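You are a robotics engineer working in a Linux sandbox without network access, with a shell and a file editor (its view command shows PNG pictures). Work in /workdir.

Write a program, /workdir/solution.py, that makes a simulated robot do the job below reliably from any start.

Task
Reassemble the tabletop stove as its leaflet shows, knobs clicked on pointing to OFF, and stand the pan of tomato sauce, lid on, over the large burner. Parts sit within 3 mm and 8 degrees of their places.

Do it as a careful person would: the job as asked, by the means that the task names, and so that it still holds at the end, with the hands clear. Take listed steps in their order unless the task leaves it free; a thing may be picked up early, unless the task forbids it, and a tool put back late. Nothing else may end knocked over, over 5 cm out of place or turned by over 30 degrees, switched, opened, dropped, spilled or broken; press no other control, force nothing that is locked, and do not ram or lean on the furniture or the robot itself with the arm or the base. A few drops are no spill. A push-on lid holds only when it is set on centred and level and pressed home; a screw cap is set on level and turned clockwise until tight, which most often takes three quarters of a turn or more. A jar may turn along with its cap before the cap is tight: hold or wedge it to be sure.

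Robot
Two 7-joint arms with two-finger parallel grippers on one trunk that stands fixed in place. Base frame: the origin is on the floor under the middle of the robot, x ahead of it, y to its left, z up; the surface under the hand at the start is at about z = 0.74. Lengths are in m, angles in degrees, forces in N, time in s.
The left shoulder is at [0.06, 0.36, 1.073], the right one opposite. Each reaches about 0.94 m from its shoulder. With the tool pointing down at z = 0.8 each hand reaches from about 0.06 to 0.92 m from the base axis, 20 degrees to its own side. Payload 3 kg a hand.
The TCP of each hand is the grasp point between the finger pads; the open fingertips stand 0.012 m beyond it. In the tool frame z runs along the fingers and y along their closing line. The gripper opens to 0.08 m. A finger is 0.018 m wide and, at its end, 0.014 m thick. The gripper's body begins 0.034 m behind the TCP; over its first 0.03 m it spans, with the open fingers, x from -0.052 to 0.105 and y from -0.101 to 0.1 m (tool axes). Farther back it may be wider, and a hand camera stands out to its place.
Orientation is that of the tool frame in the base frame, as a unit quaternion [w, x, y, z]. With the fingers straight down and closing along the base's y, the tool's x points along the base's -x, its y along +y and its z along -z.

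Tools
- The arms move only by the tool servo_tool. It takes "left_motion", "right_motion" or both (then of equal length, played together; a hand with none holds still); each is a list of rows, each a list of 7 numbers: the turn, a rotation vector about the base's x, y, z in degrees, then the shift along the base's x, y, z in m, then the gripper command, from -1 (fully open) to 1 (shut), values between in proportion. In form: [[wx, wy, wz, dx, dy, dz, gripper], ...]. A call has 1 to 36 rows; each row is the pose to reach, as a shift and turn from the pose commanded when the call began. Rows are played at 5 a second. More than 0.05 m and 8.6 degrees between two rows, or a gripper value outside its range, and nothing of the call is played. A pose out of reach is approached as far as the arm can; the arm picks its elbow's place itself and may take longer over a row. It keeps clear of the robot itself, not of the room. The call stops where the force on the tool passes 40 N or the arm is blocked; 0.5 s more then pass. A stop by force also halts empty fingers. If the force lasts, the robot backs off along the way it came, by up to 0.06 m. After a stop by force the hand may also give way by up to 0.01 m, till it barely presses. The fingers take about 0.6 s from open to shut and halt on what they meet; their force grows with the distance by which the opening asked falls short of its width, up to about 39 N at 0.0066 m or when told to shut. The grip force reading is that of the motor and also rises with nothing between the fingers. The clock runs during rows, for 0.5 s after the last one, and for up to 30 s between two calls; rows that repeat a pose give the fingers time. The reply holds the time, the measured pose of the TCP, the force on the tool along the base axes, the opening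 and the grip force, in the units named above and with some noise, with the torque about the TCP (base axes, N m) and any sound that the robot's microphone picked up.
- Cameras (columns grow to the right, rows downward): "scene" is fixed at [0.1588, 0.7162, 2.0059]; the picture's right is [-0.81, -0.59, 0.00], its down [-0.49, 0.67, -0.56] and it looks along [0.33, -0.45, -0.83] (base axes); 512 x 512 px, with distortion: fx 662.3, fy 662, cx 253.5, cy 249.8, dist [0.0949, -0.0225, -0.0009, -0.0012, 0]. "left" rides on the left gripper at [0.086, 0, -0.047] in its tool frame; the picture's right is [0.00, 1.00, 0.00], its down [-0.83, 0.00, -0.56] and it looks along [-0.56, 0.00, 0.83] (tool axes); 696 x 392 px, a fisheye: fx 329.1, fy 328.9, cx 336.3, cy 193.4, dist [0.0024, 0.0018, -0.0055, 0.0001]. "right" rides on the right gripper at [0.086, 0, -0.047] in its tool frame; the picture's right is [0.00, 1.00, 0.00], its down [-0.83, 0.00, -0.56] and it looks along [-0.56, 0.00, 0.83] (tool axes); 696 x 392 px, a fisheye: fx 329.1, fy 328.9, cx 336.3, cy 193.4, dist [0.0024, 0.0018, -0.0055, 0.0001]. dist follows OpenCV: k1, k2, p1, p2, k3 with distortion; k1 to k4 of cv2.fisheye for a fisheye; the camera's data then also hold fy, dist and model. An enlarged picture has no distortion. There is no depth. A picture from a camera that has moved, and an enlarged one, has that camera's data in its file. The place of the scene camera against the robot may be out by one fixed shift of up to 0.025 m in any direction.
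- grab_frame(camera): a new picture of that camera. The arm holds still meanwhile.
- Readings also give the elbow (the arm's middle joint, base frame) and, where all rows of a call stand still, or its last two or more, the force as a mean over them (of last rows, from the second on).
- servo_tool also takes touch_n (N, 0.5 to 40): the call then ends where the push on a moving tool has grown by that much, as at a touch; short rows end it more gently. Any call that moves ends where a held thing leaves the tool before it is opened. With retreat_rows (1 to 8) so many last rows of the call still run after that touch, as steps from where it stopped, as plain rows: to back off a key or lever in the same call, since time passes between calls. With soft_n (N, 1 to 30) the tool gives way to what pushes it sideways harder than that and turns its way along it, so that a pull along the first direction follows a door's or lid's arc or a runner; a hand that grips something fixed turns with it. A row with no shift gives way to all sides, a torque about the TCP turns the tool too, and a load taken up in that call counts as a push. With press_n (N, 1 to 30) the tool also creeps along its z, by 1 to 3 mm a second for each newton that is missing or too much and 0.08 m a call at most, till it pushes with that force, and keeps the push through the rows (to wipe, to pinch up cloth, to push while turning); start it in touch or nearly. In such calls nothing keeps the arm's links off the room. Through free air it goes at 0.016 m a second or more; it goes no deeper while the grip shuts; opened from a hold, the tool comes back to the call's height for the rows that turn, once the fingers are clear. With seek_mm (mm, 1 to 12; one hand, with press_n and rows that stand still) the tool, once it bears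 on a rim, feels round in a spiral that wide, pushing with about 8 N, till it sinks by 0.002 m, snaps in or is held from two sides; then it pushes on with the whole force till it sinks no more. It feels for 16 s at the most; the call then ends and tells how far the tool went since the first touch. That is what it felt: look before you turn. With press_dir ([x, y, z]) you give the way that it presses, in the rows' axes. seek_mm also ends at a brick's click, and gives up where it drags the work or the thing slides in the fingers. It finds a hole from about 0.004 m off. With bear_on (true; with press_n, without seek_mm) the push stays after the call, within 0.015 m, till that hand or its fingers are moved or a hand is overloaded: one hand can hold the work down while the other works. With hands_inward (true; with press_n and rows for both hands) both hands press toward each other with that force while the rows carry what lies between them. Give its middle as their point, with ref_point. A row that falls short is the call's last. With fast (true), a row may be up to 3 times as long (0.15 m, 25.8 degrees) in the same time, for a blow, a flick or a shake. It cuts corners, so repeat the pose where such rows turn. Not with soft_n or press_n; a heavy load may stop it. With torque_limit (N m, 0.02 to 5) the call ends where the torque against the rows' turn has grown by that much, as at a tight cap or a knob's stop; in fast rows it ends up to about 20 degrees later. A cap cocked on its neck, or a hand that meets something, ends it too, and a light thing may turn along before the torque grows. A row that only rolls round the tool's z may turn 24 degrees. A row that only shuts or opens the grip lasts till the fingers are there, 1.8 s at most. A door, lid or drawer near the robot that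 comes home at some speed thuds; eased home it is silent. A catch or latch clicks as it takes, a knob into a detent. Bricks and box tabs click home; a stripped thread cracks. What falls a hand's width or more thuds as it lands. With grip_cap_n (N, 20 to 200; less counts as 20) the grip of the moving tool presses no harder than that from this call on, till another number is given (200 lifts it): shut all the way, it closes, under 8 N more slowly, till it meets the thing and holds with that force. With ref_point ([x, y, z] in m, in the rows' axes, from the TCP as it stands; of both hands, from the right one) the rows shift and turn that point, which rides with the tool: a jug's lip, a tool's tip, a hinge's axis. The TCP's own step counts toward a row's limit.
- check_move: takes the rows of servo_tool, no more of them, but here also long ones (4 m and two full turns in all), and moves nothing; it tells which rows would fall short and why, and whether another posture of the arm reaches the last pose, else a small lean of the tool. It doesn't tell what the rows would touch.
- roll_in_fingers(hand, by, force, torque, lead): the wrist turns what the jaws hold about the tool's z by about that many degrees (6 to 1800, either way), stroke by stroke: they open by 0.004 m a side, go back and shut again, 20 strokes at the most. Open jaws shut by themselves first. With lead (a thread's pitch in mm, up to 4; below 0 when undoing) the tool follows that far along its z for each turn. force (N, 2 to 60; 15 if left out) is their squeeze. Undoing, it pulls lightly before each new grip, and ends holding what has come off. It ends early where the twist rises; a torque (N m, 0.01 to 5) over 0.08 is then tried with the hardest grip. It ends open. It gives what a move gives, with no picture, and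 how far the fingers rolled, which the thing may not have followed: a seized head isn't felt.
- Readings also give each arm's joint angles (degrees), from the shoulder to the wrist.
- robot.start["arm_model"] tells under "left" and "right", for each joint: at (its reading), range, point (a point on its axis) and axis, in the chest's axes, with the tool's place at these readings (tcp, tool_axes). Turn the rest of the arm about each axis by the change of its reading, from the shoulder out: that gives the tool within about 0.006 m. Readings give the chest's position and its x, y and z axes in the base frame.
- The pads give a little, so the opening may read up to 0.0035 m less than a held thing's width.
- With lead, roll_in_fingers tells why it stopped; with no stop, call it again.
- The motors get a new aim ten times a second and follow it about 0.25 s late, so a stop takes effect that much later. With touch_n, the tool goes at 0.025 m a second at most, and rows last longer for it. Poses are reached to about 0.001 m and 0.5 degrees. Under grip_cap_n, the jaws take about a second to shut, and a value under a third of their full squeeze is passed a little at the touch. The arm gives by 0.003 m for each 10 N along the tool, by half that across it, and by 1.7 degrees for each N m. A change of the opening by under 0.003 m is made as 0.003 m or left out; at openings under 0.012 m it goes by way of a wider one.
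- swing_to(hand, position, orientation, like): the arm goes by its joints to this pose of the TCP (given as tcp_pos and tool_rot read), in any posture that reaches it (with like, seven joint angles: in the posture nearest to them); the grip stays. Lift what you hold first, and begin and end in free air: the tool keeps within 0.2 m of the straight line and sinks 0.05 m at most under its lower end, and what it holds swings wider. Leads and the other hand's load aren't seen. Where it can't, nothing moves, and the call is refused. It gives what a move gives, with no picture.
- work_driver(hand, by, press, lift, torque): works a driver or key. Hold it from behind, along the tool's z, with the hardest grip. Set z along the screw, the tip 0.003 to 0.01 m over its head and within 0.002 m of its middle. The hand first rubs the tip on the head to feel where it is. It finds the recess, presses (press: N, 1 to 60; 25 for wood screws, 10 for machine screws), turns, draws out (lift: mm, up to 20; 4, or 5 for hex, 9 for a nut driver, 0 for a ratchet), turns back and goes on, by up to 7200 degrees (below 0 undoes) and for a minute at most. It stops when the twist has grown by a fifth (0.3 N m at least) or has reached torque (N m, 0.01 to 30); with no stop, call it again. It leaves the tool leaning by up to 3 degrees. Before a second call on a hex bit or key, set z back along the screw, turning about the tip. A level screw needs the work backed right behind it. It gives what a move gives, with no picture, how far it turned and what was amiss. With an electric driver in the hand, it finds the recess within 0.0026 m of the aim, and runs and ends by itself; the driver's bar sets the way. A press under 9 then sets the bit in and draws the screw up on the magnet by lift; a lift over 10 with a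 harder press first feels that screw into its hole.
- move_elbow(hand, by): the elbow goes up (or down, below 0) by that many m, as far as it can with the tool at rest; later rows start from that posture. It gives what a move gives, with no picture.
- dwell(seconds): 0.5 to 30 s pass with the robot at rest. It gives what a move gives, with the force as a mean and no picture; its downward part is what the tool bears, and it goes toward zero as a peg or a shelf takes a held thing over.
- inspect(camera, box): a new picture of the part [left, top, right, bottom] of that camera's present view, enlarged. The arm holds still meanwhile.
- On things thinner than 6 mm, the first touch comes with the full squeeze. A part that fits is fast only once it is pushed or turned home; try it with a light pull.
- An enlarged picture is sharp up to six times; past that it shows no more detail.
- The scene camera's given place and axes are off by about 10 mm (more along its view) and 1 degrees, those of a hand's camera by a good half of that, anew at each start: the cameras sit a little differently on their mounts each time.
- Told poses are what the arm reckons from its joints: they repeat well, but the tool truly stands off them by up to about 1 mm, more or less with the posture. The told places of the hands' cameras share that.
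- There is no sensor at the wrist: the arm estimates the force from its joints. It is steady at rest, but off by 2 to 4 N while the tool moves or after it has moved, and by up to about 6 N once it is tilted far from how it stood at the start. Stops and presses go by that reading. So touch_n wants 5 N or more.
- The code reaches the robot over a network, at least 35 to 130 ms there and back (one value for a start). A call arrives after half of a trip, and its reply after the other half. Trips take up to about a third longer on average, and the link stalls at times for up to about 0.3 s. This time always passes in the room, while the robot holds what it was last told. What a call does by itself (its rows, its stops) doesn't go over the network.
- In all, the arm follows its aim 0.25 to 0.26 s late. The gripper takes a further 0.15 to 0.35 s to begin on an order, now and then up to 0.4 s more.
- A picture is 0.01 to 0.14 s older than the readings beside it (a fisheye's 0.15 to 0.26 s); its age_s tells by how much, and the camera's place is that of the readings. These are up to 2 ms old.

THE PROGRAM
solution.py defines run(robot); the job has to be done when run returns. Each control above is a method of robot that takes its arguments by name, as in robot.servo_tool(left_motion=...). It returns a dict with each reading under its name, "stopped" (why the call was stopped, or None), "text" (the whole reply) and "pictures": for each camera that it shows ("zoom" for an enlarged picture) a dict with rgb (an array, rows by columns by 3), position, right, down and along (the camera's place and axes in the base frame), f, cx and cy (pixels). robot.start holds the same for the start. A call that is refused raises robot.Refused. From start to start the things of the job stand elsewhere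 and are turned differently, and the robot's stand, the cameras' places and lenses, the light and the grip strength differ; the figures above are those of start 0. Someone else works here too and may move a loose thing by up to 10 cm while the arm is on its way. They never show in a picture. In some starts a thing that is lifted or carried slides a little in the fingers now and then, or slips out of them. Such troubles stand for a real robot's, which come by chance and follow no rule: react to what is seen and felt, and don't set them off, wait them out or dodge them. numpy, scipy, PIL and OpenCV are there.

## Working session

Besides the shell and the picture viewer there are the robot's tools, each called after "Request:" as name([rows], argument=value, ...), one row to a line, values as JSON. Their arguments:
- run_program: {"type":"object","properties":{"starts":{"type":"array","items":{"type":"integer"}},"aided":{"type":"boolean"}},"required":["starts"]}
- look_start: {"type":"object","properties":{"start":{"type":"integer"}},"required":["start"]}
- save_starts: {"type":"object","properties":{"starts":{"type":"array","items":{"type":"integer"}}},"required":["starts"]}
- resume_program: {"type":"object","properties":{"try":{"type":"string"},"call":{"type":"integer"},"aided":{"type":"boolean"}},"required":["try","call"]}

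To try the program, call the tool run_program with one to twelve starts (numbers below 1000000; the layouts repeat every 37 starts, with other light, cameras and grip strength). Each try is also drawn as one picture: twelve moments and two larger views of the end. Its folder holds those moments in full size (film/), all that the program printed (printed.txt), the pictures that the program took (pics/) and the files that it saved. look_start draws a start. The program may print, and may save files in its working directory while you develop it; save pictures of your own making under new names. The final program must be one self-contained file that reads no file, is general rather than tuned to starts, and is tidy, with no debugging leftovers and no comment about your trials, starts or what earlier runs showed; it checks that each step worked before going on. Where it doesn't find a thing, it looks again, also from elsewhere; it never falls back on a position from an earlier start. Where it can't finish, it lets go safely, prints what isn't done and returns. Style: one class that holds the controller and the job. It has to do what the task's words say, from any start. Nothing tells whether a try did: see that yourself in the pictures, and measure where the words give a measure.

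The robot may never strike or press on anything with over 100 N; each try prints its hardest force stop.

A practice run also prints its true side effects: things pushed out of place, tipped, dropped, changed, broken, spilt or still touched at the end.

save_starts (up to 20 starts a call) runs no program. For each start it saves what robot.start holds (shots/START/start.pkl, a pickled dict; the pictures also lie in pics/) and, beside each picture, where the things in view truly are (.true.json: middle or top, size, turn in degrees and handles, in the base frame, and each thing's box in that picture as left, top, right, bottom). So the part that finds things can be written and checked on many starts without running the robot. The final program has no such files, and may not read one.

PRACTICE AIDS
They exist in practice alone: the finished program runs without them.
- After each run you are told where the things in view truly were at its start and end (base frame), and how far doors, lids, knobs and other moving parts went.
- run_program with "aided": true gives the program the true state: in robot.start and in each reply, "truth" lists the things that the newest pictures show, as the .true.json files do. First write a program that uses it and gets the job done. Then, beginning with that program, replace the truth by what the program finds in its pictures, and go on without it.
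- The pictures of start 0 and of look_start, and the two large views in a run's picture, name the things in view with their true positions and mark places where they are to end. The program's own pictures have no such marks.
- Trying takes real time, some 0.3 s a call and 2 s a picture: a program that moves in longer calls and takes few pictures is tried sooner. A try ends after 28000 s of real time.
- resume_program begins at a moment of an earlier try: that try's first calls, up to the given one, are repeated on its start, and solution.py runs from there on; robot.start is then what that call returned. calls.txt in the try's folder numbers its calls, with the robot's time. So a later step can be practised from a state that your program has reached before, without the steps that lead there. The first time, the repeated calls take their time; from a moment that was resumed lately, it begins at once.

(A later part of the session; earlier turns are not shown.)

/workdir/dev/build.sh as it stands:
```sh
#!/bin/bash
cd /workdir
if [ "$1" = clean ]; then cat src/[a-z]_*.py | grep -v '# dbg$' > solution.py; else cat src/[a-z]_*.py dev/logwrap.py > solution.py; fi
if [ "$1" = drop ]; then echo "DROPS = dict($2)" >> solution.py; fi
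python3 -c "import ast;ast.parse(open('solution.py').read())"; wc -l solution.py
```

Request:
run_program(starts=[263,264,265,266,267,268,269,270,271,272,273,274], aided=false)

```text
start 263: the program ran to its end; ended at 793 s after 414 calls; force stops 0; side effects: none; picture: runs/032_start263/film.png
truly, at the start (base frame, m): tabletop stove middle [0.587, -0.103, 0.779], turned -97.0 degrees; mixer tube middle [0.751, -0.023, 0.755], turned -124.0 degrees; large burner crown middle [0.726, 0.343, 0.749], turned -70.0 degrees; large flame cap middle [0.818, -0.077, 0.745], turned -98.0 degrees; pan stand middle [0.556, 0.216, 0.766], turned -88.0 degrees; mixer tube middle [0.748, 0.105, 0.755], turned -114.0 degrees; medium burner crown middle [0.857, 0.343, 0.749], turned -111.0 degrees; medium flame cap middle [0.832, -0.192, 0.745], turned -87.0 degrees; pan stand middle [0.785, 0.207, 0.766], turned -87.0 degrees; mixer tube middle [0.778, 0.055, 0.755], turned -84.0 degrees; small burner crown middle [0.715, 0.446, 0.749], turned -34.0 degrees; small flame cap middle [0.801, -0.267, 0.745], turned -127.0 degrees; pan stand middle [0.583, 0.385, 0.766], turned -109.0 degrees; small sauce pan middle [0.884, -0.512, 0.762], turned -90.0 degrees; pan lid middle [0.68, -0.469, 0.759], turned -83.0 degrees; control knob middle [0.497, -0.381, 0.752], turned -65.0 degrees
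truly, at the end (base frame, m): tabletop stove middle [0.587, -0.103, 0.779], turned -97.0 degrees; large burner crown middle [0.629, 0.038, 0.815], turned -97.0 degrees; large flame cap middle [0.633, 0.037, 0.826], turned -95.0 degrees; pan stand middle [0.597, -0.25, 0.816], turned -97.0 degrees; medium burner crown middle [0.61, -0.106, 0.815], turned -97.0 degrees; medium flame cap middle [0.615, -0.106, 0.826], turned -135.0 degrees; pan stand middle [0.616, -0.106, 0.816], turned -97.0 degrees; small burner crown middle [0.593, -0.249, 0.815], turned -97.0 degrees; small flame cap middle [0.598, -0.249, 0.826], turned -114.0 degrees; pan stand middle [0.633, 0.037, 0.816], turned -97.0 degrees; small sauce pan middle [0.622, 0.09, 0.864], turned 102.0 degrees; pan lid middle [0.634, 0.037, 0.9], turned -80.0 degrees; control knob middle [0.532, 0.05, 0.805], turned -97.0 degrees; control knob middle [0.496, -0.238, 0.805], turned -97.0 degrees; control knob middle [0.514, -0.094, 0.805], turned -97.0 degrees; jar lid middle [0.57, 0.603, 0.747], turned -90.0 degrees
The stove is assembled and the lidded pan stands on it.

start 264: the program ran to its end; ended at 931 s after 479 calls; force stops 0; side effects: none; picture: runs/032_start264/film.png
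truly, at the start (base frame, m): tabletop stove middle [0.627, -0.101, 0.779], turned -93.0 degrees; mixer tube middle [0.768, 0.078, 0.755], turned -106.0 degrees; large burner crown middle [0.687, 0.384, 0.749], turned -69.0 degrees; large flame cap middle [0.803, -0.144, 0.745], turned -100.0 degrees; pan stand middle [0.571, 0.22, 0.766], turned -94.0 degrees; mixer tube middle [0.782, -0.049, 0.755], turned -115.0 degrees; medium burner crown middle [0.866, 0.25, 0.749], turned -151.0 degrees; medium flame cap middle [0.801, -0.239, 0.745], turned -74.0 degrees; pan stand middle [0.733, 0.217, 0.766], turned -91.0 degrees; mixer tube middle [0.835, -0.02, 0.755], turned -115.0 degrees; small burner crown middle [0.811, 0.449, 0.749], turned -24.0 degrees; small flame cap middle [0.792, -0.313, 0.745], turned -84.0 degrees; pan stand middle [0.542, 0.383, 0.766], turned -67.0 degrees; small sauce pan middle [0.877, -0.489, 0.762], turned -102.0 degrees; pan lid middle [0.684, -0.446, 0.759], turned -83.0 degrees; control knob middle [0.566, -0.37, 0.752], turned -60.0 degrees
truly, at the end (base frame, m): tabletop stove middle [0.627, -0.101, 0.779], turned -93.0 degrees; large burner crown middle [0.659, 0.042, 0.815], turned -94.0 degrees; large flame cap middle [0.664, 0.042, 0.826], turned -73.0 degrees; pan stand middle [0.647, -0.247, 0.816], turned -93.0 degrees; medium burner crown middle [0.651, -0.102, 0.815], turned -93.0 degrees; medium flame cap middle [0.655, -0.103, 0.826], turned -58.0 degrees; pan stand middle [0.663, 0.041, 0.816], turned -93.0 degrees; small burner crown middle [0.643, -0.247, 0.815], turned -93.0 degrees; small flame cap middle [0.647, -0.247, 0.826], turned -97.0 degrees; pan stand middle [0.655, -0.103, 0.816], turned -93.0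 degrees; small sauce pan middle [0.647, 0.094, 0.864], turned 106.0 degrees; pan lid middle [0.663, 0.041, 0.9], turned -88.0 degrees; control knob middle [0.553, -0.097, 0.805], turned -93.0 degrees; control knob middle [0.561, 0.048, 0.805], turned -94.0 degrees; control knob middle [0.545, -0.242, 0.805], turned -93.0 degrees; screw band middle [0.58, 0.52, 0.75], turned -90.0 degrees
Setback: the medium crown slipped out of the fingers.
Setback: the stand slipped out of the fingers.
Setback: the stand slipped out of the fingers.
The stove is assembled and the lidded pan stands on it.

start 265: the program ran to its end; ended at 834 s after 463 calls; force stops 0; side effects: none; picture: runs/032_start265/film.png
truly, at the start (base frame, m): tabletop stove middle [0.586, -0.106, 0.779], turned -96.0 degrees; mixer tube middle [0.689, 0.157, 0.755], turned -73.0 degrees; large burner crown middle [0.707, 0.289, 0.749], turned -86.0 degrees; large flame cap middle [0.799, -0.101, 0.745], turned -58.0 degrees; pan stand middle [0.568, 0.222, 0.766], turned -89.0 degrees; mixer tube middle [0.83, 0.062, 0.755], turned -58.0 degrees; medium burner crown middle [0.824, 0.341, 0.749], turned -115.0 degrees; medium flame cap middle [0.819, -0.243, 0.745], turned -91.0 degrees; pan stand middle [0.845, 0.205, 0.766], turned -99.0 degrees; mixer tube middle [0.813, 0.028, 0.755], turned -125.0 degrees; small burner crown middle [0.915, 0.371, 0.749], turned -38.0 degrees; small flame cap middle [0.802, -0.338, 0.745], turned -76.0 degrees; pan stand middle [0.547, 0.377, 0.766], turned -74.0 degrees; small sauce pan middle [0.857, -0.508, 0.762], turned -88.0 degrees; pan lid middle [0.679, -0.441, 0.759], turned -97.0 degrees; control knob middle [0.521, -0.382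, 0.752], turned -52.0 degrees
truly, at the end (base frame, m): tabletop stove middle [0.586, -0.106, 0.779], turned -96.0 degrees; large burner crown middle [0.626, 0.036, 0.815], turned -96.0 degrees; large flame cap middle [0.631, 0.035, 0.826], turned -65.0 degrees; pan stand middle [0.63, 0.036, 0.816], turned -96.0 degrees; medium burner crown middle [0.61, -0.109, 0.815], turned -96.0 degrees; medium flame cap middle [0.614, -0.109, 0.826], turned -97.0 degrees; pan stand middle [0.599, -0.254, 0.816], turned -96.0 degrees; small burner crown middle [0.594, -0.254, 0.815], turned -96.0 degrees; small flame cap middle [0.598, -0.255, 0.826], turned -79.0 degrees; pan stand middle [0.614, -0.11, 0.816], turned -97.0 degrees; small sauce pan middle [0.617, 0.088, 0.864], turned 104.0 degrees; pan lid middle [0.631, 0.036, 0.9], turned -93.0 degrees; control knob middle [0.497, -0.242, 0.805], turned -96.0 degrees; control knob middle [0.513, -0.098, 0.805], turned -97.0 degrees; control knob middle [0.528, 0.046, 0.805], turned -97.0 degrees; jar lid middle [0.57, 0.603, 0.747], turned -90.0 degrees
Setback: the tube slipped out of the fingers.
Setback: the small crown is not between the fingers.
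The stove is assembled and the lidded pan stands on it.

start 266: the program ran to its end; ended at 861 s after 449 calls; force stops 1, the hardest at 40 N; side effects: none; picture: runs/032_start266/film.png
truly, at the start (base frame, m): tabletop stove middle [0.636, -0.102, 0.779], turned -96.0 degrees; mixer tube middle [0.791, 0.09, 0.755], turned -115.0 degrees; large burner crown middle [0.726, 0.336, 0.749], turned -78.0 degrees; large flame cap middle [0.813, -0.079, 0.745], turned -82.0 degrees; pan stand middle [0.574, 0.211, 0.766], turned -90.0 degrees; mixer tube middle [0.8, 0.016, 0.755], turned -72.0 degrees; medium burner crown middle [0.891, 0.279, 0.749], turned -102.0 degrees; medium flame cap middle [0.812, -0.201, 0.745], turned -93.0 degrees; pan stand middle [0.729, 0.216, 0.766], turned -95.0 degrees; mixer tube middle [0.786, -0.019, 0.755], turned -89.0 degrees; small burner crown middle [0.813, 0.373, 0.749], turned -28.0 degrees; small flame cap middle [0.818, -0.297, 0.745], turned -75.0 degrees; pan stand middle [0.544, 0.396, 0.766], turned -62.0 degrees; small sauce pan middle [0.85, -0.487, 0.762], turned -100.0 degrees; pan lid middle [0.677, -0.45, 0.759], turned -90.0 degrees; control knob middle [0.468, -0.361, 0.752], turned -71.0 degrees
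truly, at the end (base frame, m): tabletop stove middle [0.636, -0.102, 0.779], turned -96.0 degrees; large burner crown middle [0.674, 0.04, 0.815], turned -96.0 degrees; large flame cap middle [0.679, 0.04, 0.826], turned -102.0 degrees; pan stand middle [0.651, -0.249, 0.816], turned -95.0 degrees; medium burner crown middle [0.661, -0.104, 0.815], turned -95.0 degrees; medium flame cap middle [0.665, -0.104, 0.826], turned -58.0 degrees; pan stand middle [0.678, 0.04, 0.816], turned -95.0 degrees; small burner crown middle [0.646, -0.248, 0.815], turned -96.0 degrees; small flame cap middle [0.65, -0.249, 0.826], turned -90.0 degrees; pan stand middle [0.664, -0.104, 0.816], turned -95.0 degrees; small sauce pan middle [0.665, 0.092, 0.864], turned 105.0 degrees; pan lid middle [0.679, 0.04, 0.9], turned -96.0 degrees; control knob middle [0.577, 0.05, 0.805], turned -96.0 degrees; control knob middle [0.563, -0.095, 0.805], turned -96.0 degrees; control knob middle [0.549, -0.239, 0.805], turned -96.0 degrees; jar lid middle [0.57, 0.603, 0.747], turned -90.0 degrees
Setback: the large cap slipped out of the fingers.
The stove is assembled and the lidded pan stands on it.

start 267: the program ran to its end; ended at 811 s after 436 calls; force stops 0; side effects: none; picture: runs/032_start267/film.png
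truly, at the start (base frame, m): tabletop stove middle [0.622, -0.126, 0.779], turned -89.0 degrees; mixer tube middle [0.758, 0.042, 0.755], turned -106.0 degrees; large burner crown middle [0.721, 0.34, 0.749], turned -67.0 degrees; large flame cap middle [0.825, -0.141, 0.745], turned -92.0 degrees; pan stand middle [0.548, 0.184, 0.766], turned -101.0 degrees; mixer tube middle [0.793, 0.032, 0.755], turned -94.0 degrees; medium burner crown middle [0.899, 0.215, 0.749], turned -89.0 degrees; medium flame cap middle [0.82, -0.223, 0.745], turned -104.0 degrees; pan stand middle [0.753, 0.193, 0.766], turned -78.0 degrees; mixer tube middle [0.818, -0.03, 0.755], turned -92.0 degrees; small burner crown middle [0.779, 0.449, 0.749], turned -4.0 degrees; small flame cap middle [0.79, -0.327, 0.745], turned -65.0 degrees; pan stand middle [0.58, 0.339, 0.766], turned -82.0 degrees; small sauce pan middle [0.851, -0.506, 0.762], turned -92.0 degrees; pan lid middle [0.684, -0.473, 0.759], turned -93.0 degrees; control knob middle [0.474, -0.398, 0.752], turned -39.0 degrees
truly, at the end (base frame, m): tabletop stove middle [0.622, -0.126, 0.779], turned -89.0 degrees; large burner crown middle [0.644, 0.019, 0.815], turned -89.0 degrees; large flame cap middle [0.648, 0.02, 0.826], turned -91.0 degrees; pan stand middle [0.652, -0.271, 0.816], turned -90.0 degrees; medium burner crown middle [0.646, -0.125, 0.815], turned -89.0 degrees; medium flame cap middle [0.65, -0.126, 0.826], turned -113.0 degrees; pan stand middle [0.65, -0.126, 0.816], turned -90.0 degrees; small burner crown middle [0.647, -0.27, 0.815], turned -89.0 degrees; small flame cap middle [0.652, -0.27, 0.826], turned -64.0 degrees; pan stand middle [0.649, 0.019, 0.816], turned -90.0 degrees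; small sauce pan middle [0.631, 0.07, 0.864], turned 110.0 degrees; pan lid middle [0.65, 0.018, 0.9], turned -93.0 degrees; control knob middle [0.547, 0.018, 0.805], turned -90.0 degrees; control knob middle [0.548, -0.127, 0.805], turned -89.0 degrees; control knob middle [0.549, -0.272, 0.805], turned -90.0 degrees; jar lid middle [0.57, 0.603, 0.747], turned -90.0 degrees
The stove is assembled and the lidded pan stands on it.

start 268: the program ran to its end; ended at 776 s after 423 calls; force stops 0; side effects: none; picture: runs/032_start268/film.png
truly, at the start (base frame, m): tabletop stove middle [0.617, -0.118, 0.779], turned -86.0 degrees; mixer tube middle [0.707, 0.178, 0.755], turned -86.0 degrees; large burner crown middle [0.707, 0.343, 0.749], turned -71.0 degrees; large flame cap middle [0.79, -0.141, 0.745], turned -81.0 degrees; pan stand middle [0.546, 0.197, 0.766], turned -79.0 degrees; mixer tube middle [0.764, 0.065, 0.755], turned -101.0 degrees; medium burner crown middle [0.857, 0.316, 0.749], turned -119.0 degrees; medium flame cap middle [0.797, -0.23, 0.745], turned -86.0 degrees; pan stand middle [0.803, 0.201, 0.766], turned -91.0 degrees; mixer tube middle [0.773, -0.03, 0.755], turned -98.0 degrees; small burner crown middle [0.721, 0.431, 0.749], turned -44.0 degrees; small flame cap middle [0.786, -0.335, 0.745], turned -100.0 degrees; pan stand middle [0.583, 0.409, 0.766], turned -83.0 degrees; small sauce pan middle [0.865, -0.517, 0.762], turned -110.0 degrees; pan lid middle [0.671, -0.436, 0.759], turned -90.0 degrees; control knob middle [0.492, -0.414, 0.752], turned -92.0 degrees
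truly, at the end (base frame, m): tabletop stove middle [0.617, -0.118, 0.779], turned -86.0 degrees; large burner crown middle [0.63, 0.028, 0.815], turned -85.0 degrees; large flame cap middle [0.635, 0.028, 0.826], turned -67.0 degrees; pan stand middle [0.657, -0.261, 0.816], turned -85.0 degrees; medium burner crown middle [0.64, -0.115, 0.815], turned -86.0 degrees; medium flame cap middle [0.644, -0.115, 0.826], turned -102.0 degrees; pan stand middle [0.645, -0.116, 0.816], turned -85.0 degrees; small burner crown middle [0.652, -0.26, 0.815], turned -85.0 degrees; small flame cap middle [0.656, -0.26, 0.826], turned -115.0 degrees; pan stand middle [0.633, 0.029, 0.816], turned -86.0 degrees; small sauce pan middle [0.611, 0.08, 0.864], turned 115.0 degrees; pan lid middle [0.634, 0.029, 0.9], turned -95.0 degrees; control knob middle [0.543, -0.123, 0.805], turned -86.0 degrees; control knob middle [0.555, -0.268, 0.805], turned -86.0 degrees; control knob middle [0.532, 0.021, 0.805], turned -86.0 degrees; jar lid middle [0.57, 0.603, 0.747], turned -90.0 degrees
Setback: the knob is not between the fingers.
The stove is assembled and the lidded pan stands on it.

start 269: the program ran to its end; ended at 764 s after 414 calls; force stops 0; side effects: none; picture: runs/032_start269/film.png
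truly, at the start (base frame, m): tabletop stove middle [0.614, -0.115, 0.779], turned -91.0 degrees; mixer tube middle [0.708, 0.18, 0.755], turned -97.0 degrees; large burner crown middle [0.712, 0.341, 0.749], turned -102.0 degrees; large flame cap middle [0.79, -0.116, 0.745], turned -94.0 degrees; pan stand middle [0.587, 0.205, 0.766], turned -69.0 degrees; mixer tube middle [0.762, 0.027, 0.755], turned -116.0 degrees; medium burner crown middle [0.861, 0.355, 0.749], turned -152.0 degrees; medium flame cap middle [0.8, -0.212, 0.745], turned -96.0 degrees; pan stand middle [0.813, 0.19, 0.766], turned -97.0 degrees; mixer tube middle [0.815, 0.023, 0.755], turned -57.0 degrees; small burner crown middle [0.706, 0.442, 0.749], turned -44.0 degrees; small flame cap middle [0.777, -0.283, 0.745], turned -104.0 degrees; pan stand middle [0.534, 0.4, 0.766], turned -102.0 degrees; small sauce pan middle [0.856, -0.509, 0.762], turned -97.0 degrees; pan lid middle [0.672, -0.443, 0.759], turned -92.0 degrees; control knob middle [0.452, -0.326, 0.752], turned -72.0 degrees
truly, at the end (base frame, m): tabletop stove middle [0.614, -0.115, 0.779], turned -91.0 degrees; large burner crown middle [0.638, 0.029, 0.815], turned -91.0 degrees; large flame cap middle [0.643, 0.029, 0.826], turned -125.0 degrees; pan stand middle [0.64, -0.26, 0.816], turned -91.0 degrees; medium burner crown middle [0.639, -0.115, 0.815], turned -91.0 degrees; medium flame cap middle [0.643, -0.115, 0.826], turned -77.0 degrees; pan stand middle [0.644, 0.029, 0.816], turned -91.0 degrees; small burner crown middle [0.637, -0.26, 0.815], turned -91.0 degrees; small flame cap middle [0.642, -0.261, 0.826], turned -95.0 degrees; pan stand middle [0.642, -0.115, 0.816], turned -91.0 degrees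; small sauce pan middle [0.625, 0.081, 0.864], turned 109.0 degrees; pan lid middle [0.644, 0.029, 0.9], turned -93.0 degrees; control knob middle [0.538, -0.259, 0.805], turned -91.0 degrees; control knob middle [0.541, 0.031, 0.805], turned -91.0 degrees; control knob middle [0.54, -0.114, 0.805], turned -90.0 degrees; jar lid middle [0.57, 0.603, 0.747], turned -90.0 degrees
The stove is assembled and the lidded pan stands on it.

start 270: the program ran to its end; ended at 844 s after 442 calls; force stops 0; side effects: none; picture: runs/032_start270/film.png
truly, at the start (base frame, m): tabletop stove middle [0.59, -0.104, 0.779], turned -86.0 degrees; mixer tube middle [0.743, 0.076, 0.755], turned -89.0 degrees; large burner crown middle [0.666, 0.375, 0.749], turned -77.0 degrees; large flame cap middle [0.787, -0.136, 0.745], turned -92.0 degrees; pan stand middle [0.613, 0.209, 0.766], turned -86.0 degrees; mixer tube middle [0.818, 0.052, 0.755], turned -105.0 degrees; medium burner crown middle [0.898, 0.336, 0.749], turned -100.0 degrees; medium flame cap middle [0.777, -0.221, 0.745], turned -97.0 degrees; pan stand middle [0.84, 0.196, 0.766], turned -116.0 degrees; mixer tube middle [0.829, -0.023, 0.755], turned -123.0 degrees; small burner crown middle [0.801, 0.333, 0.749], turned 1.0 degrees; small flame cap middle [0.809, -0.338, 0.745], turned -89.0 degrees; pan stand middle [0.535, 0.356, 0.766], turned -83.0 degrees; small sauce pan middle [0.849, -0.516, 0.762], turned -93.0 degrees; pan lid middle [0.677, -0.45, 0.759], turned -90.0 degrees; control knob middle [0.566, -0.376, 0.752], turned -54.0 degrees
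truly, at the end (base frame, m): tabletop stove middle [0.591, -0.104, 0.779], turned -86.0 degrees; large burner crown middle [0.604, 0.042, 0.815], turned -86.0 degrees; large flame cap middle [0.609, 0.043, 0.826], turned -78.0 degrees; pan stand middle [0.63, -0.247, 0.816], turned -86.0 degrees; medium burner crown middle [0.614, -0.102, 0.815], turned -86.0 degrees; medium flame cap middle [0.619, -0.101, 0.826], turned -103.0 degrees; pan stand middle [0.607, 0.043, 0.816], turned -86.0 degrees; small burner crown middle [0.625, -0.247, 0.815], turned -86.0 degrees; small flame cap middle [0.629, -0.246, 0.826], turned -86.0 degrees; pan stand middle [0.619, -0.101, 0.816], turned -86.0 degrees; small sauce pan middle [0.586, 0.092, 0.864], turned 114.0 degrees; pan lid middle [0.609, 0.043, 0.9], turned -86.0 degrees; control knob middle [0.517, -0.11, 0.805], turned -86.0 degrees; control knob middle [0.528, -0.254, 0.805], turned -86.0 degrees; control knob middle [0.506, 0.035, 0.805], turned -86.0 degrees; jar lid middle [0.57, 0.603, 0.747], turned -90.0 degrees
Setback: something has been moved.
The stove is assembled and the lidded pan stands on it.

start 271: the program ran to its end; ended at 867 s after 436 calls; force stops 0; side effects: none; picture: runs/032_start271/film.png
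truly, at the start (base frame, m): tabletop stove middle [0.594, -0.1, 0.779], turned -91.0 degrees; mixer tube middle [0.842, -0.023, 0.755], turned -90.0 degrees; large burner crown middle [0.68, 0.311, 0.749], turned -66.0 degrees; large flame cap middle [0.794, -0.107, 0.745], turned -70.0 degrees; pan stand middle [0.527, 0.212, 0.766], turned -103.0 degrees; mixer tube middle [0.759, 0.062, 0.755], turned -105.0 degrees; medium burner crown middle [0.888, 0.337, 0.749], turned -135.0 degrees; medium flame cap middle [0.783, -0.196, 0.745], turned -75.0 degrees; pan stand middle [0.824, 0.204, 0.766], turned -81.0 degrees; mixer tube middle [0.777, 0.004, 0.755], turned -125.0 degrees; small burner crown middle [0.739, 0.392, 0.749], turned 0.0 degrees; small flame cap middle [0.794, -0.293, 0.745], turned -76.0 degrees; pan stand middle [0.521, 0.384, 0.766], turned -65.0 degrees; small sauce pan middle [0.876, -0.497, 0.762], turned -115.0 degrees; pan lid middle [0.671, -0.463, 0.759], turned -90.0 degrees; control knob middle [0.423, -0.297, 0.752], turned -102.0 degrees
truly, at the end (base frame, m): tabletop stove middle [0.594, -0.1, 0.779], turned -91.0 degrees; large burner crown middle [0.621, 0.045, 0.815], turned -91.0 degrees; large flame cap middle [0.625, 0.045, 0.826], turned -101.0 degrees; pan stand middle [0.619, -0.246, 0.816], turned -91.0 degrees; medium burner crown middle [0.619, -0.101, 0.815], turned -91.0 degrees; medium flame cap middle [0.623, -0.101, 0.826], turned -65.0 degrees; pan stand middle [0.626, 0.043, 0.816], turned -92.0 degrees; small burner crown middle [0.615, -0.246, 0.815], turned -91.0 degrees; small flame cap middle [0.62, -0.246, 0.826], turned -78.0 degrees; pan stand middle [0.624, -0.101, 0.816], turned -91.0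 degrees; small sauce pan middle [0.608, 0.095, 0.864], turned 109.0 degrees; pan lid middle [0.627, 0.043, 0.9], turned -92.0 degrees; control knob middle [0.524, 0.046, 0.805], turned -92.0 degrees; control knob middle [0.52, -0.098, 0.805], turned -92.0 degrees; control knob middle [0.517, -0.243, 0.805], turned -91.0 degrees; jar lid middle [0.57, 0.603, 0.747], turned -90.0 degrees
Setback: the hand met something on its way down to the large cap.
The stove is assembled and the lidded pan stands on it.

start 272: the program ran to its end; ended at 724 s after 407 calls; force stops 0; side effects: none; picture: runs/032_start272/film.png
truly, at the start (base frame, m): tabletop stove middle [0.606, -0.095, 0.779], turned -91.0 degrees; mixer tube middle [0.783, -0.048, 0.755], turned -75.0 degrees; large burner crown middle [0.726, 0.343, 0.749], turned -70.0 degrees; large flame cap middle [0.791, -0.124, 0.745], turned -103.0 degrees; pan stand middle [0.54, 0.213, 0.766], turned -89.0 degrees; mixer tube middle [0.801, 0.09, 0.755], turned -56.0 degrees; medium burner crown middle [0.821, 0.342, 0.749], turned -125.0 degrees; medium flame cap middle [0.788, -0.234, 0.745], turned -105.0 degrees; pan stand middle [0.816, 0.22, 0.766], turned -84.0 degrees; mixer tube middle [0.741, 0.083, 0.755], turned -99.0 degrees; small burner crown middle [0.732, 0.426, 0.749], turned -44.0 degrees; small flame cap middle [0.757, -0.302, 0.745], turned -87.0 degrees; pan stand middle [0.561, 0.392, 0.766], turned -62.0 degrees; small sauce pan middle [0.875, -0.495, 0.762], turned -108.0 degrees; pan lid middle [0.677, -0.45, 0.759], turned -90.0 degrees; control knob middle [0.557, -0.384, 0.752], turned -93.0 degrees
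truly, at the end (base frame, m): tabletop stove middle [0.606, -0.095, 0.779], turned -91.0 degrees; large burner crown middle [0.633, 0.049, 0.815], turned -92.0 degrees; large flame cap middle [0.638, 0.049, 0.826], turned -124.0 degrees; pan stand middle [0.632, -0.241, 0.816], turned -91.0 degrees; medium burner crown middle [0.63, -0.096, 0.815], turned -92.0 degrees; medium flame cap middle [0.635, -0.097, 0.826], turned -96.0 degrees; pan stand middle [0.638, 0.05, 0.816], turned -91.0 degrees; small burner crown middle [0.626, -0.241, 0.815], turned -90.0 degrees; small flame cap middle [0.63, -0.241, 0.826], turned -78.0 degrees; pan stand middle [0.635, -0.096, 0.816], turned -91.0 degrees; small sauce pan middle [0.621, 0.1, 0.864], turned 109.0 degrees; pan lid middle [0.639, 0.049, 0.9], turned -92.0 degrees; control knob middle [0.536, 0.052, 0.805], turned -92.0 degrees; control knob middle [0.532, -0.093, 0.805], turned -92.0 degrees; control knob middle [0.529, -0.238, 0.805], turned -92.0 degrees; jar lid middle [0.57, 0.603, 0.747], turned -90.0 degrees
Setback: something has been moved.
The stove is assembled and the lidded pan stands on it.

start 273: the program ran to its end; ended at 846 s after 439 calls; force stops 0; side effects: none; picture: runs/032_start273/film.png
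truly, at the start (base frame, m): tabletop stove middle [0.586, -0.116, 0.779], turned -89.0 degrees; mixer tube middle [0.731, -0.033, 0.755], turned -63.0 degrees; large burner crown middle [0.726, 0.343, 0.749], turned -70.0 degrees; large flame cap middle [0.769, -0.096, 0.745], turned -109.0 degrees; pan stand middle [0.609, 0.214, 0.766], turned -100.0 degrees; mixer tube middle [0.753, 0.031, 0.755], turned -99.0 degrees; medium burner crown middle [0.933, 0.303, 0.749], turned -98.0 degrees; medium flame cap middle [0.743, -0.253, 0.745], turned -103.0 degrees; pan stand middle [0.811, 0.207, 0.766], turned -95.0 degrees; mixer tube middle [0.818, 0.02, 0.755], turned -82.0 degrees; small burner crown middle [0.839, 0.336, 0.749], turned 5.0 degrees; small flame cap middle [0.81, -0.277, 0.745], turned -84.0 degrees; pan stand middle [0.598, 0.368, 0.766], turned -86.0 degrees; small sauce pan middle [0.898, -0.498, 0.762], turned -100.0 degrees; pan lid middle [0.699, -0.472, 0.759], turned -98.0 degrees; control knob middle [0.49, -0.407, 0.752], turned -71.0 degrees
truly, at the end (base frame, m): tabletop stove middle [0.586, -0.116, 0.779], turned -89.0 degrees; large burner crown middle [0.607, 0.029, 0.815], turned -89.0 degrees; large flame cap middle [0.611, 0.029, 0.826], turned -107.0 degrees; pan stand middle [0.618, -0.26, 0.816], turned -89.0 degrees; medium burner crown middle [0.61, -0.116, 0.815], turned -89.0 degrees; medium flame cap middle [0.615, -0.116, 0.826], turned -101.0 degrees; pan stand middle [0.615, -0.115, 0.816], turned -88.0 degrees; small burner crown middle [0.614, -0.26, 0.815], turned -89.0 degrees; small flame cap middle [0.618, -0.26, 0.826], turned -107.0 degrees; pan stand middle [0.611, 0.029, 0.816], turned -89.0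 degrees; small sauce pan middle [0.591, 0.08, 0.864], turned 111.0 degrees; pan lid middle [0.611, 0.03, 0.9], turned -99.0 degrees; control knob middle [0.512, -0.118, 0.805], turned -88.0 degrees; control knob middle [0.508, 0.027, 0.805], turned -89.0 degrees; control knob middle [0.516, -0.263, 0.805], turned -89.0 degrees; jar lid middle [0.57, 0.603, 0.747], turned -90.0 degrees
Setback: the lid slipped out of the fingers.
The stove is assembled and the lidded pan stands on it.

start 274: the program ran to its end; ended at 833 s after 433 calls; force stops 0; side effects: none; picture: runs/032_start274/film.png
truly, at the start (base frame, m): tabletop stove middle [0.61, -0.098, 0.779], turned -91.0 degrees; mixer tube middle [0.761, 0.085, 0.755], turned -79.0 degrees; large burner crown middle [0.7, 0.378, 0.749], turned -44.0 degrees; large flame cap middle [0.777, -0.123, 0.745], turned -115.0 degrees; pan stand middle [0.587, 0.213, 0.766], turned -102.0 degrees; mixer tube middle [0.793, 0.04, 0.755], turned -107.0 degrees; medium burner crown middle [0.735, 0.205, 0.749], turned -93.0 degrees; medium flame cap middle [0.761, -0.235, 0.745], turned -89.0 degrees; pan stand middle [0.873, 0.183, 0.766], turned -85.0 degrees; mixer tube middle [0.768, -0.046, 0.755], turned -64.0 degrees; small burner crown middle [0.863, 0.353, 0.749], turned -18.0 degrees; small flame cap middle [0.823, -0.305, 0.745], turned -98.0 degrees; pan stand middle [0.519, 0.374, 0.766], turned -103.0 degrees; small sauce pan middle [0.875, -0.489, 0.762], turned -109.0 degrees; pan lid middle [0.677, -0.45, 0.759], turned -90.0 degrees; control knob middle [0.443, -0.349, 0.752], turned -100.0 degrees
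truly, at the end (base frame, m): tabletop stove middle [0.61, -0.098, 0.779], turned -91.0 degrees; large burner crown middle [0.637, 0.046, 0.815], turned -91.0 degrees; large flame cap middle [0.642, 0.046, 0.826], turned -95.0 degrees; pan stand middle [0.64, 0.045, 0.816], turned -91.0 degrees; medium burner crown middle [0.634, -0.099, 0.815], turned -91.0 degrees; medium flame cap middle [0.638, -0.1, 0.826], turned -130.0 degrees; pan stand middle [0.635, -0.244, 0.816], turned -92.0 degrees; small burner crown middle [0.631, -0.244, 0.815], turned -91.0 degrees; small flame cap middle [0.636, -0.243, 0.826], turned -138.0 degrees; pan stand middle [0.639, -0.098, 0.816], turned -91.0 degrees; small sauce pan middle [0.624, 0.097, 0.864], turned 109.0 degrees; pan lid middle [0.642, 0.047, 0.9], turned -97.0 degrees; control knob middle [0.533, -0.242, 0.805], turned -91.0 degrees; control knob middle [0.539, 0.048, 0.805], turned -91.0 degrees; control knob middle [0.536, -0.097, 0.805], turned -92.0 degrees; screw band middle [0.58, 0.52, 0.75], turned -90.0 degrees
Setback: the hand met something on its way down to the small cap.
The stove is assembled and the lidded pan stands on it.
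```

```bash
cd /workdir; ls runs/032_start266 runs/032_start266/film | head -40; grep -n -i "stop\|force" runs/032_start266/calls.txt | head -20; sed -n 1,5p runs/032_start266/calls.txt; cat runs/032_start266/printed.txt
```

```text
runs/032_start266:
calls.txt
film
film.png
pics
printed.txt
solution.py

runs/032_start266/film:
00_0s.png
01_33s.png
02_68s.png
03_120s.png
04_150s.png
05_198s.png
06_284s.png
07_365s.png
08_451s.png
09_563s.png
10_775s.png
11_861s.png
1 2.6 s servo_tool
2 4.7 s servo_tool
3 4.8 s grab_frame
4 7.5 s servo_tool
5 7.5 s grab_frame
Setback: the large cap slipped out of the fingers.
The stove is assembled and the lidded pan stands on it.
```

View /workdir/runs/032_start266/film.png

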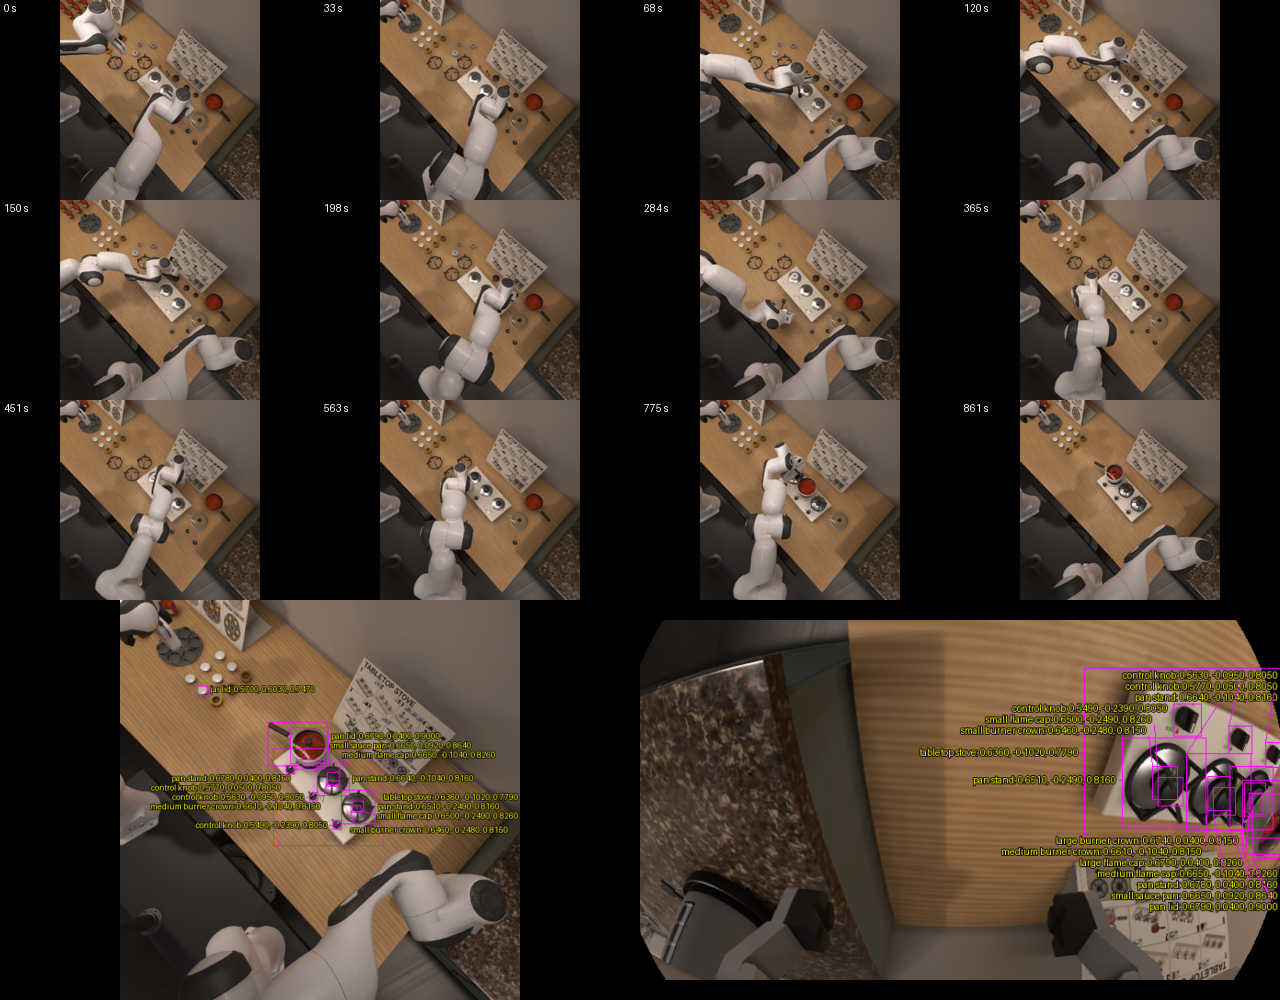

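```bash
cd /workdir && dev/build.sh
```

```text
1910 solution.py
```

Request:
run_program(starts=[266], aided=false)

```text
start 266: the program ran to its end; ended at 915 s after 463 calls; force stops 0; side effects: none; picture: runs/033_start266/film.png
truly, at the start (base frame, m): tabletop stove middle [0.636, -0.102, 0.779], turned -96.0 degrees; mixer tube middle [0.791, 0.09, 0.755], turned -115.0 degrees; large burner crown middle [0.726, 0.336, 0.749], turned -78.0 degrees; large flame cap middle [0.813, -0.079, 0.745], turned -82.0 degrees; pan stand middle [0.574, 0.211, 0.766], turned -90.0 degrees; mixer tube middle [0.8, 0.016, 0.755], turned -72.0 degrees; medium burner crown middle [0.891, 0.279, 0.749], turned -102.0 degrees; medium flame cap middle [0.812, -0.201, 0.745], turned -93.0 degrees; pan stand middle [0.729, 0.216, 0.766], turned -95.0 degrees; mixer tube middle [0.786, -0.019, 0.755], turned -89.0 degrees; small burner crown middle [0.813, 0.373, 0.749], turned -28.0 degrees; small flame cap middle [0.818, -0.297, 0.745], turned -75.0 degrees; pan stand middle [0.544, 0.396, 0.766], turned -62.0 degrees; small sauce pan middle [0.85, -0.487, 0.762], turned -100.0 degrees; pan lid middle [0.677, -0.45, 0.759], turned -90.0 degrees; control knob middle [0.468, -0.361, 0.752], turned -71.0 degrees
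truly, at the end (base frame, m): tabletop stove middle [0.636, -0.102, 0.779], turned -96.0 degrees; large burner crown middle [0.673, 0.04, 0.815], turned -95.0 degrees; large flame cap middle [0.678, 0.04, 0.826], turned -107.0 degrees; pan stand middle [0.65, -0.25, 0.816], turned -96.0 degrees; medium burner crown middle [0.66, -0.104, 0.815], turned -96.0 degrees; medium flame cap middle [0.665, -0.105, 0.826], turned -59.0 degrees; pan stand middle [0.679, 0.039, 0.816], turned -96.0 degrees; small burner crown middle [0.646, -0.249, 0.815], turned -95.0 degrees; small flame cap middle [0.651, -0.25, 0.826], turned -41.0 degrees; pan stand middle [0.665, -0.106, 0.816], turned -96.0 degrees; small sauce pan middle [0.665, 0.092, 0.864], turned 104.0 degrees; pan lid middle [0.678, 0.039, 0.9], turned -85.0 degrees; control knob middle [0.577, 0.05, 0.805], turned -96.0 degrees; control knob middle [0.563, -0.095, 0.805], turned -96.0 degrees; control knob middle [0.549, -0.239, 0.805], turned -96.0 degrees; jar lid middle [0.57, 0.603, 0.747], turned -90.0 degrees
Setback: the tube slipped out of the fingers.
Setback: the medium crown is not between the fingers.
The stove is assembled and the lidded pan stands on it.
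```

```bash
cd /workdir && python - <<'EOF'
L=[l.split() for l in open('runs/032_start266/calls.txt')]
prev=0; out=[]; pic=0
for l in L:
    t=float(l[1]); n=l[3]
    if n=='servo_tool': out.append(f"{t-prev:.1f}")
    else:
        pic+=1; out.append(f"[{l[0]}:{n[0]}{pic}@{t:.0f}]" + ("\n" if n[0]=='g' else ""))
    prev=t
print(' '.join(out))
EOF
ls runs/032_start266/pics | head -5; cat runs/032_start266/pics/050*.json | head -30
```

```text
2.6 2.1 [3:g1@5]
 2.7 [5:g2@8]
 2.9 [7:g3@10]
 2.8 [9:g4@13]
 3.9 [11:i5@17] 4.0 [13:i6@22] 3.3 [15:i7@25] 7.8 [17:i8@33] 5.3 [19:i9@38] 5.0 [21:i10@43] 5.9 2.8 [24:g11@52]
 2.8 [26:g12@55]
 2.9 [28:g13@58]
 3.0 [30:i14@61] 4.0 [32:i15@65] 3.2 [34:i16@68] 7.5 [36:i17@76] 5.6 [38:i18@82] 5.3 [40:i19@87] 33.0 [42:g20@120]
 3.8 [44:i21@124] 1.7 1.0 1.3 2.0 [49:i22@130] 2.0 [51:i23@132] 1.3 3.2 2.0 1.2 1.4 [57:i24@142] 3.4 1.2 [60:g25@146]
 4.1 [62:i26@150] 1.6 1.0 1.0 2.2 [67:i27@156] 2.1 [69:i28@158] 1.1 3.0 1.4 1.2 1.5 [75:i29@167] 6.9 3.8 3.9 1.4 [80:g30@183]
 3.8 [82:i31@187] 0.9 1.6 1.0 1.3 6.8 [88:i32@198] 2.1 [90:i33@201] 1.0 3.2 1.6 1.2 1.4 [96:i34@209] 1.8 3.5 3.7 [100:g35@218]
 4.6 [102:i36@223] 1.0 1.6 0.9 1.3 3.0 [108:i37@231] 2.4 [110:i38@233] 1.4 4.0 1.4 1.2 1.4 [116:i39@243] 12.2 4.2 1.2 [120:g40@260]
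 4.0 [122:i41@265] 2.0 1.2 1.2 4.6 1.6 [128:i42@275] 1.7 2.4 1.6 1.2 1.4 6.4 [135:g43@290]
 4.2 [137:i44@294] 1.0 1.5 1.0 1.3 2.6 [143:i45@302] 2.3 [145:i46@304] 1.4 4.0 1.4 1.2 1.4 [151:i47@314] 12.6 1.2 [154:g48@328]
 4.2 [156:i49@332] 1.7 1.1 1.0 4.0 1.4 [162:i50@341] 1.1 2.4 1.1 1.7 1.4 4.5 5.2 1.6 [171:g51@360]
 4.2 [173:i52@365] 1.8 1.0 1.2 3.6 [178:i53@372] 2.3 [180:i54@375] 1.5 4.0 1.6 1.2 1.4 [186:i55@385] 3.2 1.2 [189:g56@389]
 3.9 [191:i57@393] 1.0 1.9 1.0 1.2 2.6 [197:i58@401] 2.1 [199:i59@403] 1.1 2.2 1.6 1.1 1.5 [205:i60@411] 2.8 1.2 [208:g61@415]
 3.9 [210:i62@419] 1.7 1.1 1.4 2.2 [215:i63@425] 2.0 [217:i64@427] 1.0 2.2 1.4 1.2 1.4 [223:i65@435] 5.7 1.2 [226:g66@442]
 3.8 [228:i67@446] 1.7 1.3 1.6 1.2 1.4 1.9 [235:i68@455] 4.4 [237:i69@459] 5.7 [239:i70@465] 14.8 4.8 1.2 [243:g71@486]
 3.9 [245:i72@490] 0.9 1.6 1.0 1.3 2.1 [251:i73@497] 2.1 [253:i74@499] 1.0 2.2 1.4 1.2 1.4 [259:i75@506] 4.9 1.2 [262:g76@513]
 4.2 [264:i77@517] 1.7 1.0 1.1 3.3 [269:i78@524] 2.2 [271:i79@527] 1.1 3.2 1.9 1.6 1.2 1.4 [278:i80@537] 3.1 1.2 [281:g81@542]
 4.0 [283:i82@546] 1.5 1.0 1.2 3.8 [288:i83@553] 1.9 [290:i84@555] 1.1 3.2 1.0 2.4 1.4 1.2 1.4 [298:i85@567] 5.2 1.3 [301:g86@574]
 4.8 [303:i87@578] 1.0 1.7 1.0 1.1 3.8 [309:i88@587] 2.1 [311:i89@589] 1.2 3.2 2.2 1.6 1.1 1.5 [318:i90@600] 4.7 [320:g91@605]
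 3.9 [322:i92@609] 1.8 1.0 1.3 3.6 1.2 [328:i93@618] 2.4 [330:i94@620] 1.1 2.2 1.6 1.2 1.4 [336:i95@628] 3.3 3.8 [339:g96@635]
 4.1 [341:i97@639] 1.6 1.0 1.2 3.8 1.2 [347:i98@648] 2.4 [349:i99@651] 1.3 2.2 1.6 1.2 1.4 [355:i100@659] 4.8 4.4 [358:g101@668]
 4.1 [360:i102@672] 1.8 0.9 1.4 1.8 1.2 [366:i103@679] 2.5 [368:i104@682] 1.5 2.1 1.6 1.2 1.4 [374:i105@690] 7.7 3.9 3.8 1.4 [379:g106@707]
 4.8 5.6 1.2 2.0 [384:g107@720]
 8.8 6.2 [387:g108@736]
 4.8 [389:i109@740] 1.7 1.8 2.2 7.0 7.0 7.0 [396:i110@767] 1.3 2.6 2.4 1.2 1.4 4.4 5.2 [404:i111@786] 1.4 2.0 [407:g112@789]
 5.4 [409:i113@795] 1.0 1.6 1.5 3.1 [414:i114@802] 2.6 [416:i115@805] 1.2 2.0 1.6 1.2 1.4 [422:i116@812] 5.0 2.2 1.4 [426:g117@821]
 3.7 [428:i118@825] 1.0 1.5 1.0 1.7 4.4 [434:i119@835] 1.9 [436:i120@837] 1.1 2.2 1.4 1.2 1.4 [442:i121@844] 1.8 [444:i122@846] 4.5 [446:i123@851] 4.5 [448:i124@855] 6.0
000_left.json
000_left.png
000_right.json
000_right.png
000_scene.json
{"position": [0.7075, -0.1145, 0.9956], "right": [-0.1739, -0.9848, -0.0072], "down": [-0.9132, 0.1585, 0.3757], "along": [-0.3687, 0.0719, -0.9267], "f": 508.1, "cx": 333.6, "cy": 390.6, "age_s": 0.207}
```

```bash
cd /workdir && cat > solution.py <<'EOF'
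def run(robot):
    print(robot.start["text"])
    print(robot.start.get("stopped"))
EOF
sed -n 288,298p runs/032_start266/calls.txt
```

```text
288 553.2 s inspect
289 555.1 s servo_tool
290 555.2 s inspect
291 556.3 s servo_tool
292 559.5 s servo_tool
293 560.5 s servo_tool
294 562.9 s servo_tool
295 564.3 s servo_tool
296 565.5 s servo_tool
297 566.9 s servo_tool
298 567.0 s inspect
```

Request:
resume_program(try="032_start266", call=294)

```text
start 266: the program ran to its end; ended at 563 s after 0 calls; force stops 1, the hardest at 40 N; side effects: hb knob0 is still touched; picture: runs/034_start266/film.png
truly, at the start (base frame, m): tabletop stove middle [0.636, -0.102, 0.779], turned -96.0 degrees; mixer tube middle [0.791, 0.09, 0.755], turned -115.0 degrees; large burner crown middle [0.726, 0.336, 0.749], turned -78.0 degrees; large flame cap middle [0.813, -0.079, 0.745], turned -82.0 degrees; pan stand middle [0.574, 0.211, 0.766], turned -90.0 degrees; mixer tube middle [0.8, 0.016, 0.755], turned -72.0 degrees; medium burner crown middle [0.891, 0.279, 0.749], turned -102.0 degrees; medium flame cap middle [0.812, -0.201, 0.745], turned -93.0 degrees; pan stand middle [0.729, 0.216, 0.766], turned -95.0 degrees; mixer tube middle [0.786, -0.019, 0.755], turned -89.0 degrees; small burner crown middle [0.813, 0.373, 0.749], turned -28.0 degrees; small flame cap middle [0.818, -0.297, 0.745], turned -75.0 degrees; pan stand middle [0.544, 0.396, 0.766], turned -62.0 degrees; small sauce pan middle [0.85, -0.487, 0.762], turned -100.0 degrees; pan lid middle [0.677, -0.45, 0.759], turned -90.0 degrees; control knob middle [0.468, -0.361, 0.752], turned -71.0 degrees
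truly, at the end (base frame, m): tabletop stove middle [0.636, -0.102, 0.779], turned -96.0 degrees; mixer tube middle [0.678, 0.04, 0.809], turned -111.0 degrees; large burner crown middle [0.674, 0.04, 0.815], turned -96.0 degrees; large flame cap middle [0.679, 0.04, 0.826], turned -102.0 degrees; pan stand middle [0.574, 0.211, 0.766], turned -90.0 degrees; mixer tube middle [0.665, -0.105, 0.809], turned -67.0 degrees; medium burner crown middle [0.661, -0.104, 0.815], turned -95.0 degrees; medium flame cap middle [0.665, -0.104, 0.826], turned -58.0 degrees; pan stand middle [0.729, 0.216, 0.766], turned -95.0 degrees; mixer tube middle [0.65, -0.249, 0.809], turned 137.0 degrees; small burner crown middle [0.646, -0.248, 0.815], turned -96.0 degrees; small flame cap middle [0.65, -0.249, 0.826], turned -90.0 degrees; pan stand middle [0.544, 0.396, 0.766], turned -62.0 degrees; small sauce pan middle [0.85, -0.487, 0.762], turned -100.0 degrees; pan lid middle [0.677, -0.45, 0.759], turned -90.0 degrees; control knob middle [0.577, 0.05, 0.805], turned -96.0 degrees
time_s: 562.9
left_tcp_pos: [0.5501, 0.5801, 1.0697]
left_tool_rot: [-0.001, -0.002, 1.0, 0.0]
left_contact_force: [-0.1, 0.5, -0.4]
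left_moment: [0.05, -0.13, 0.23]
left_finger_gap: 0.0469
left_grip_force: 0.0
left_joint angles: [-3.9, -1.7, -20.1, 120.6, -0.7, 61.0, -23.5]
left_elbow: [0.126, 0.393, 1.3911]
right_tcp_pos: [0.5767, 0.0495, 0.8186]
right_tool_rot: [0.002, 0.047, 0.999, 0.002]
right_contact_force: [-1.9, -2.2, 0.8]
right_moment: [0.14, 0.08, 0.14]
right_finger_gap: 0.0112
right_grip_force: 23.1
right_joint angles: [29.0, 39.2, 10.2, 101.5, -10.0, 39.9, 50.0]
right_elbow: [0.283, -0.2201, 1.267]
right joints allow a turn about the tool's z of: [100.0, -280.0]
chest position: [-0.0, 0.0001, 1.073]
chest axes: [[1.0, 0.0, 0.0], [0.0, 1.0, 0.0], [0.0, 0.0, 1.0]]
heard: snap
stops so far: 1, the hardest at 40 N
stopped in row 9 (right hand): the force on the tool changed by as much as was asked; the commanded pose now lies on the row's line, as far along as the tool got
stopped in row 9 (right hand): the force on the tool changed by as much as was asked; the commanded pose now lies on the row's line, as far along as the tool got
```

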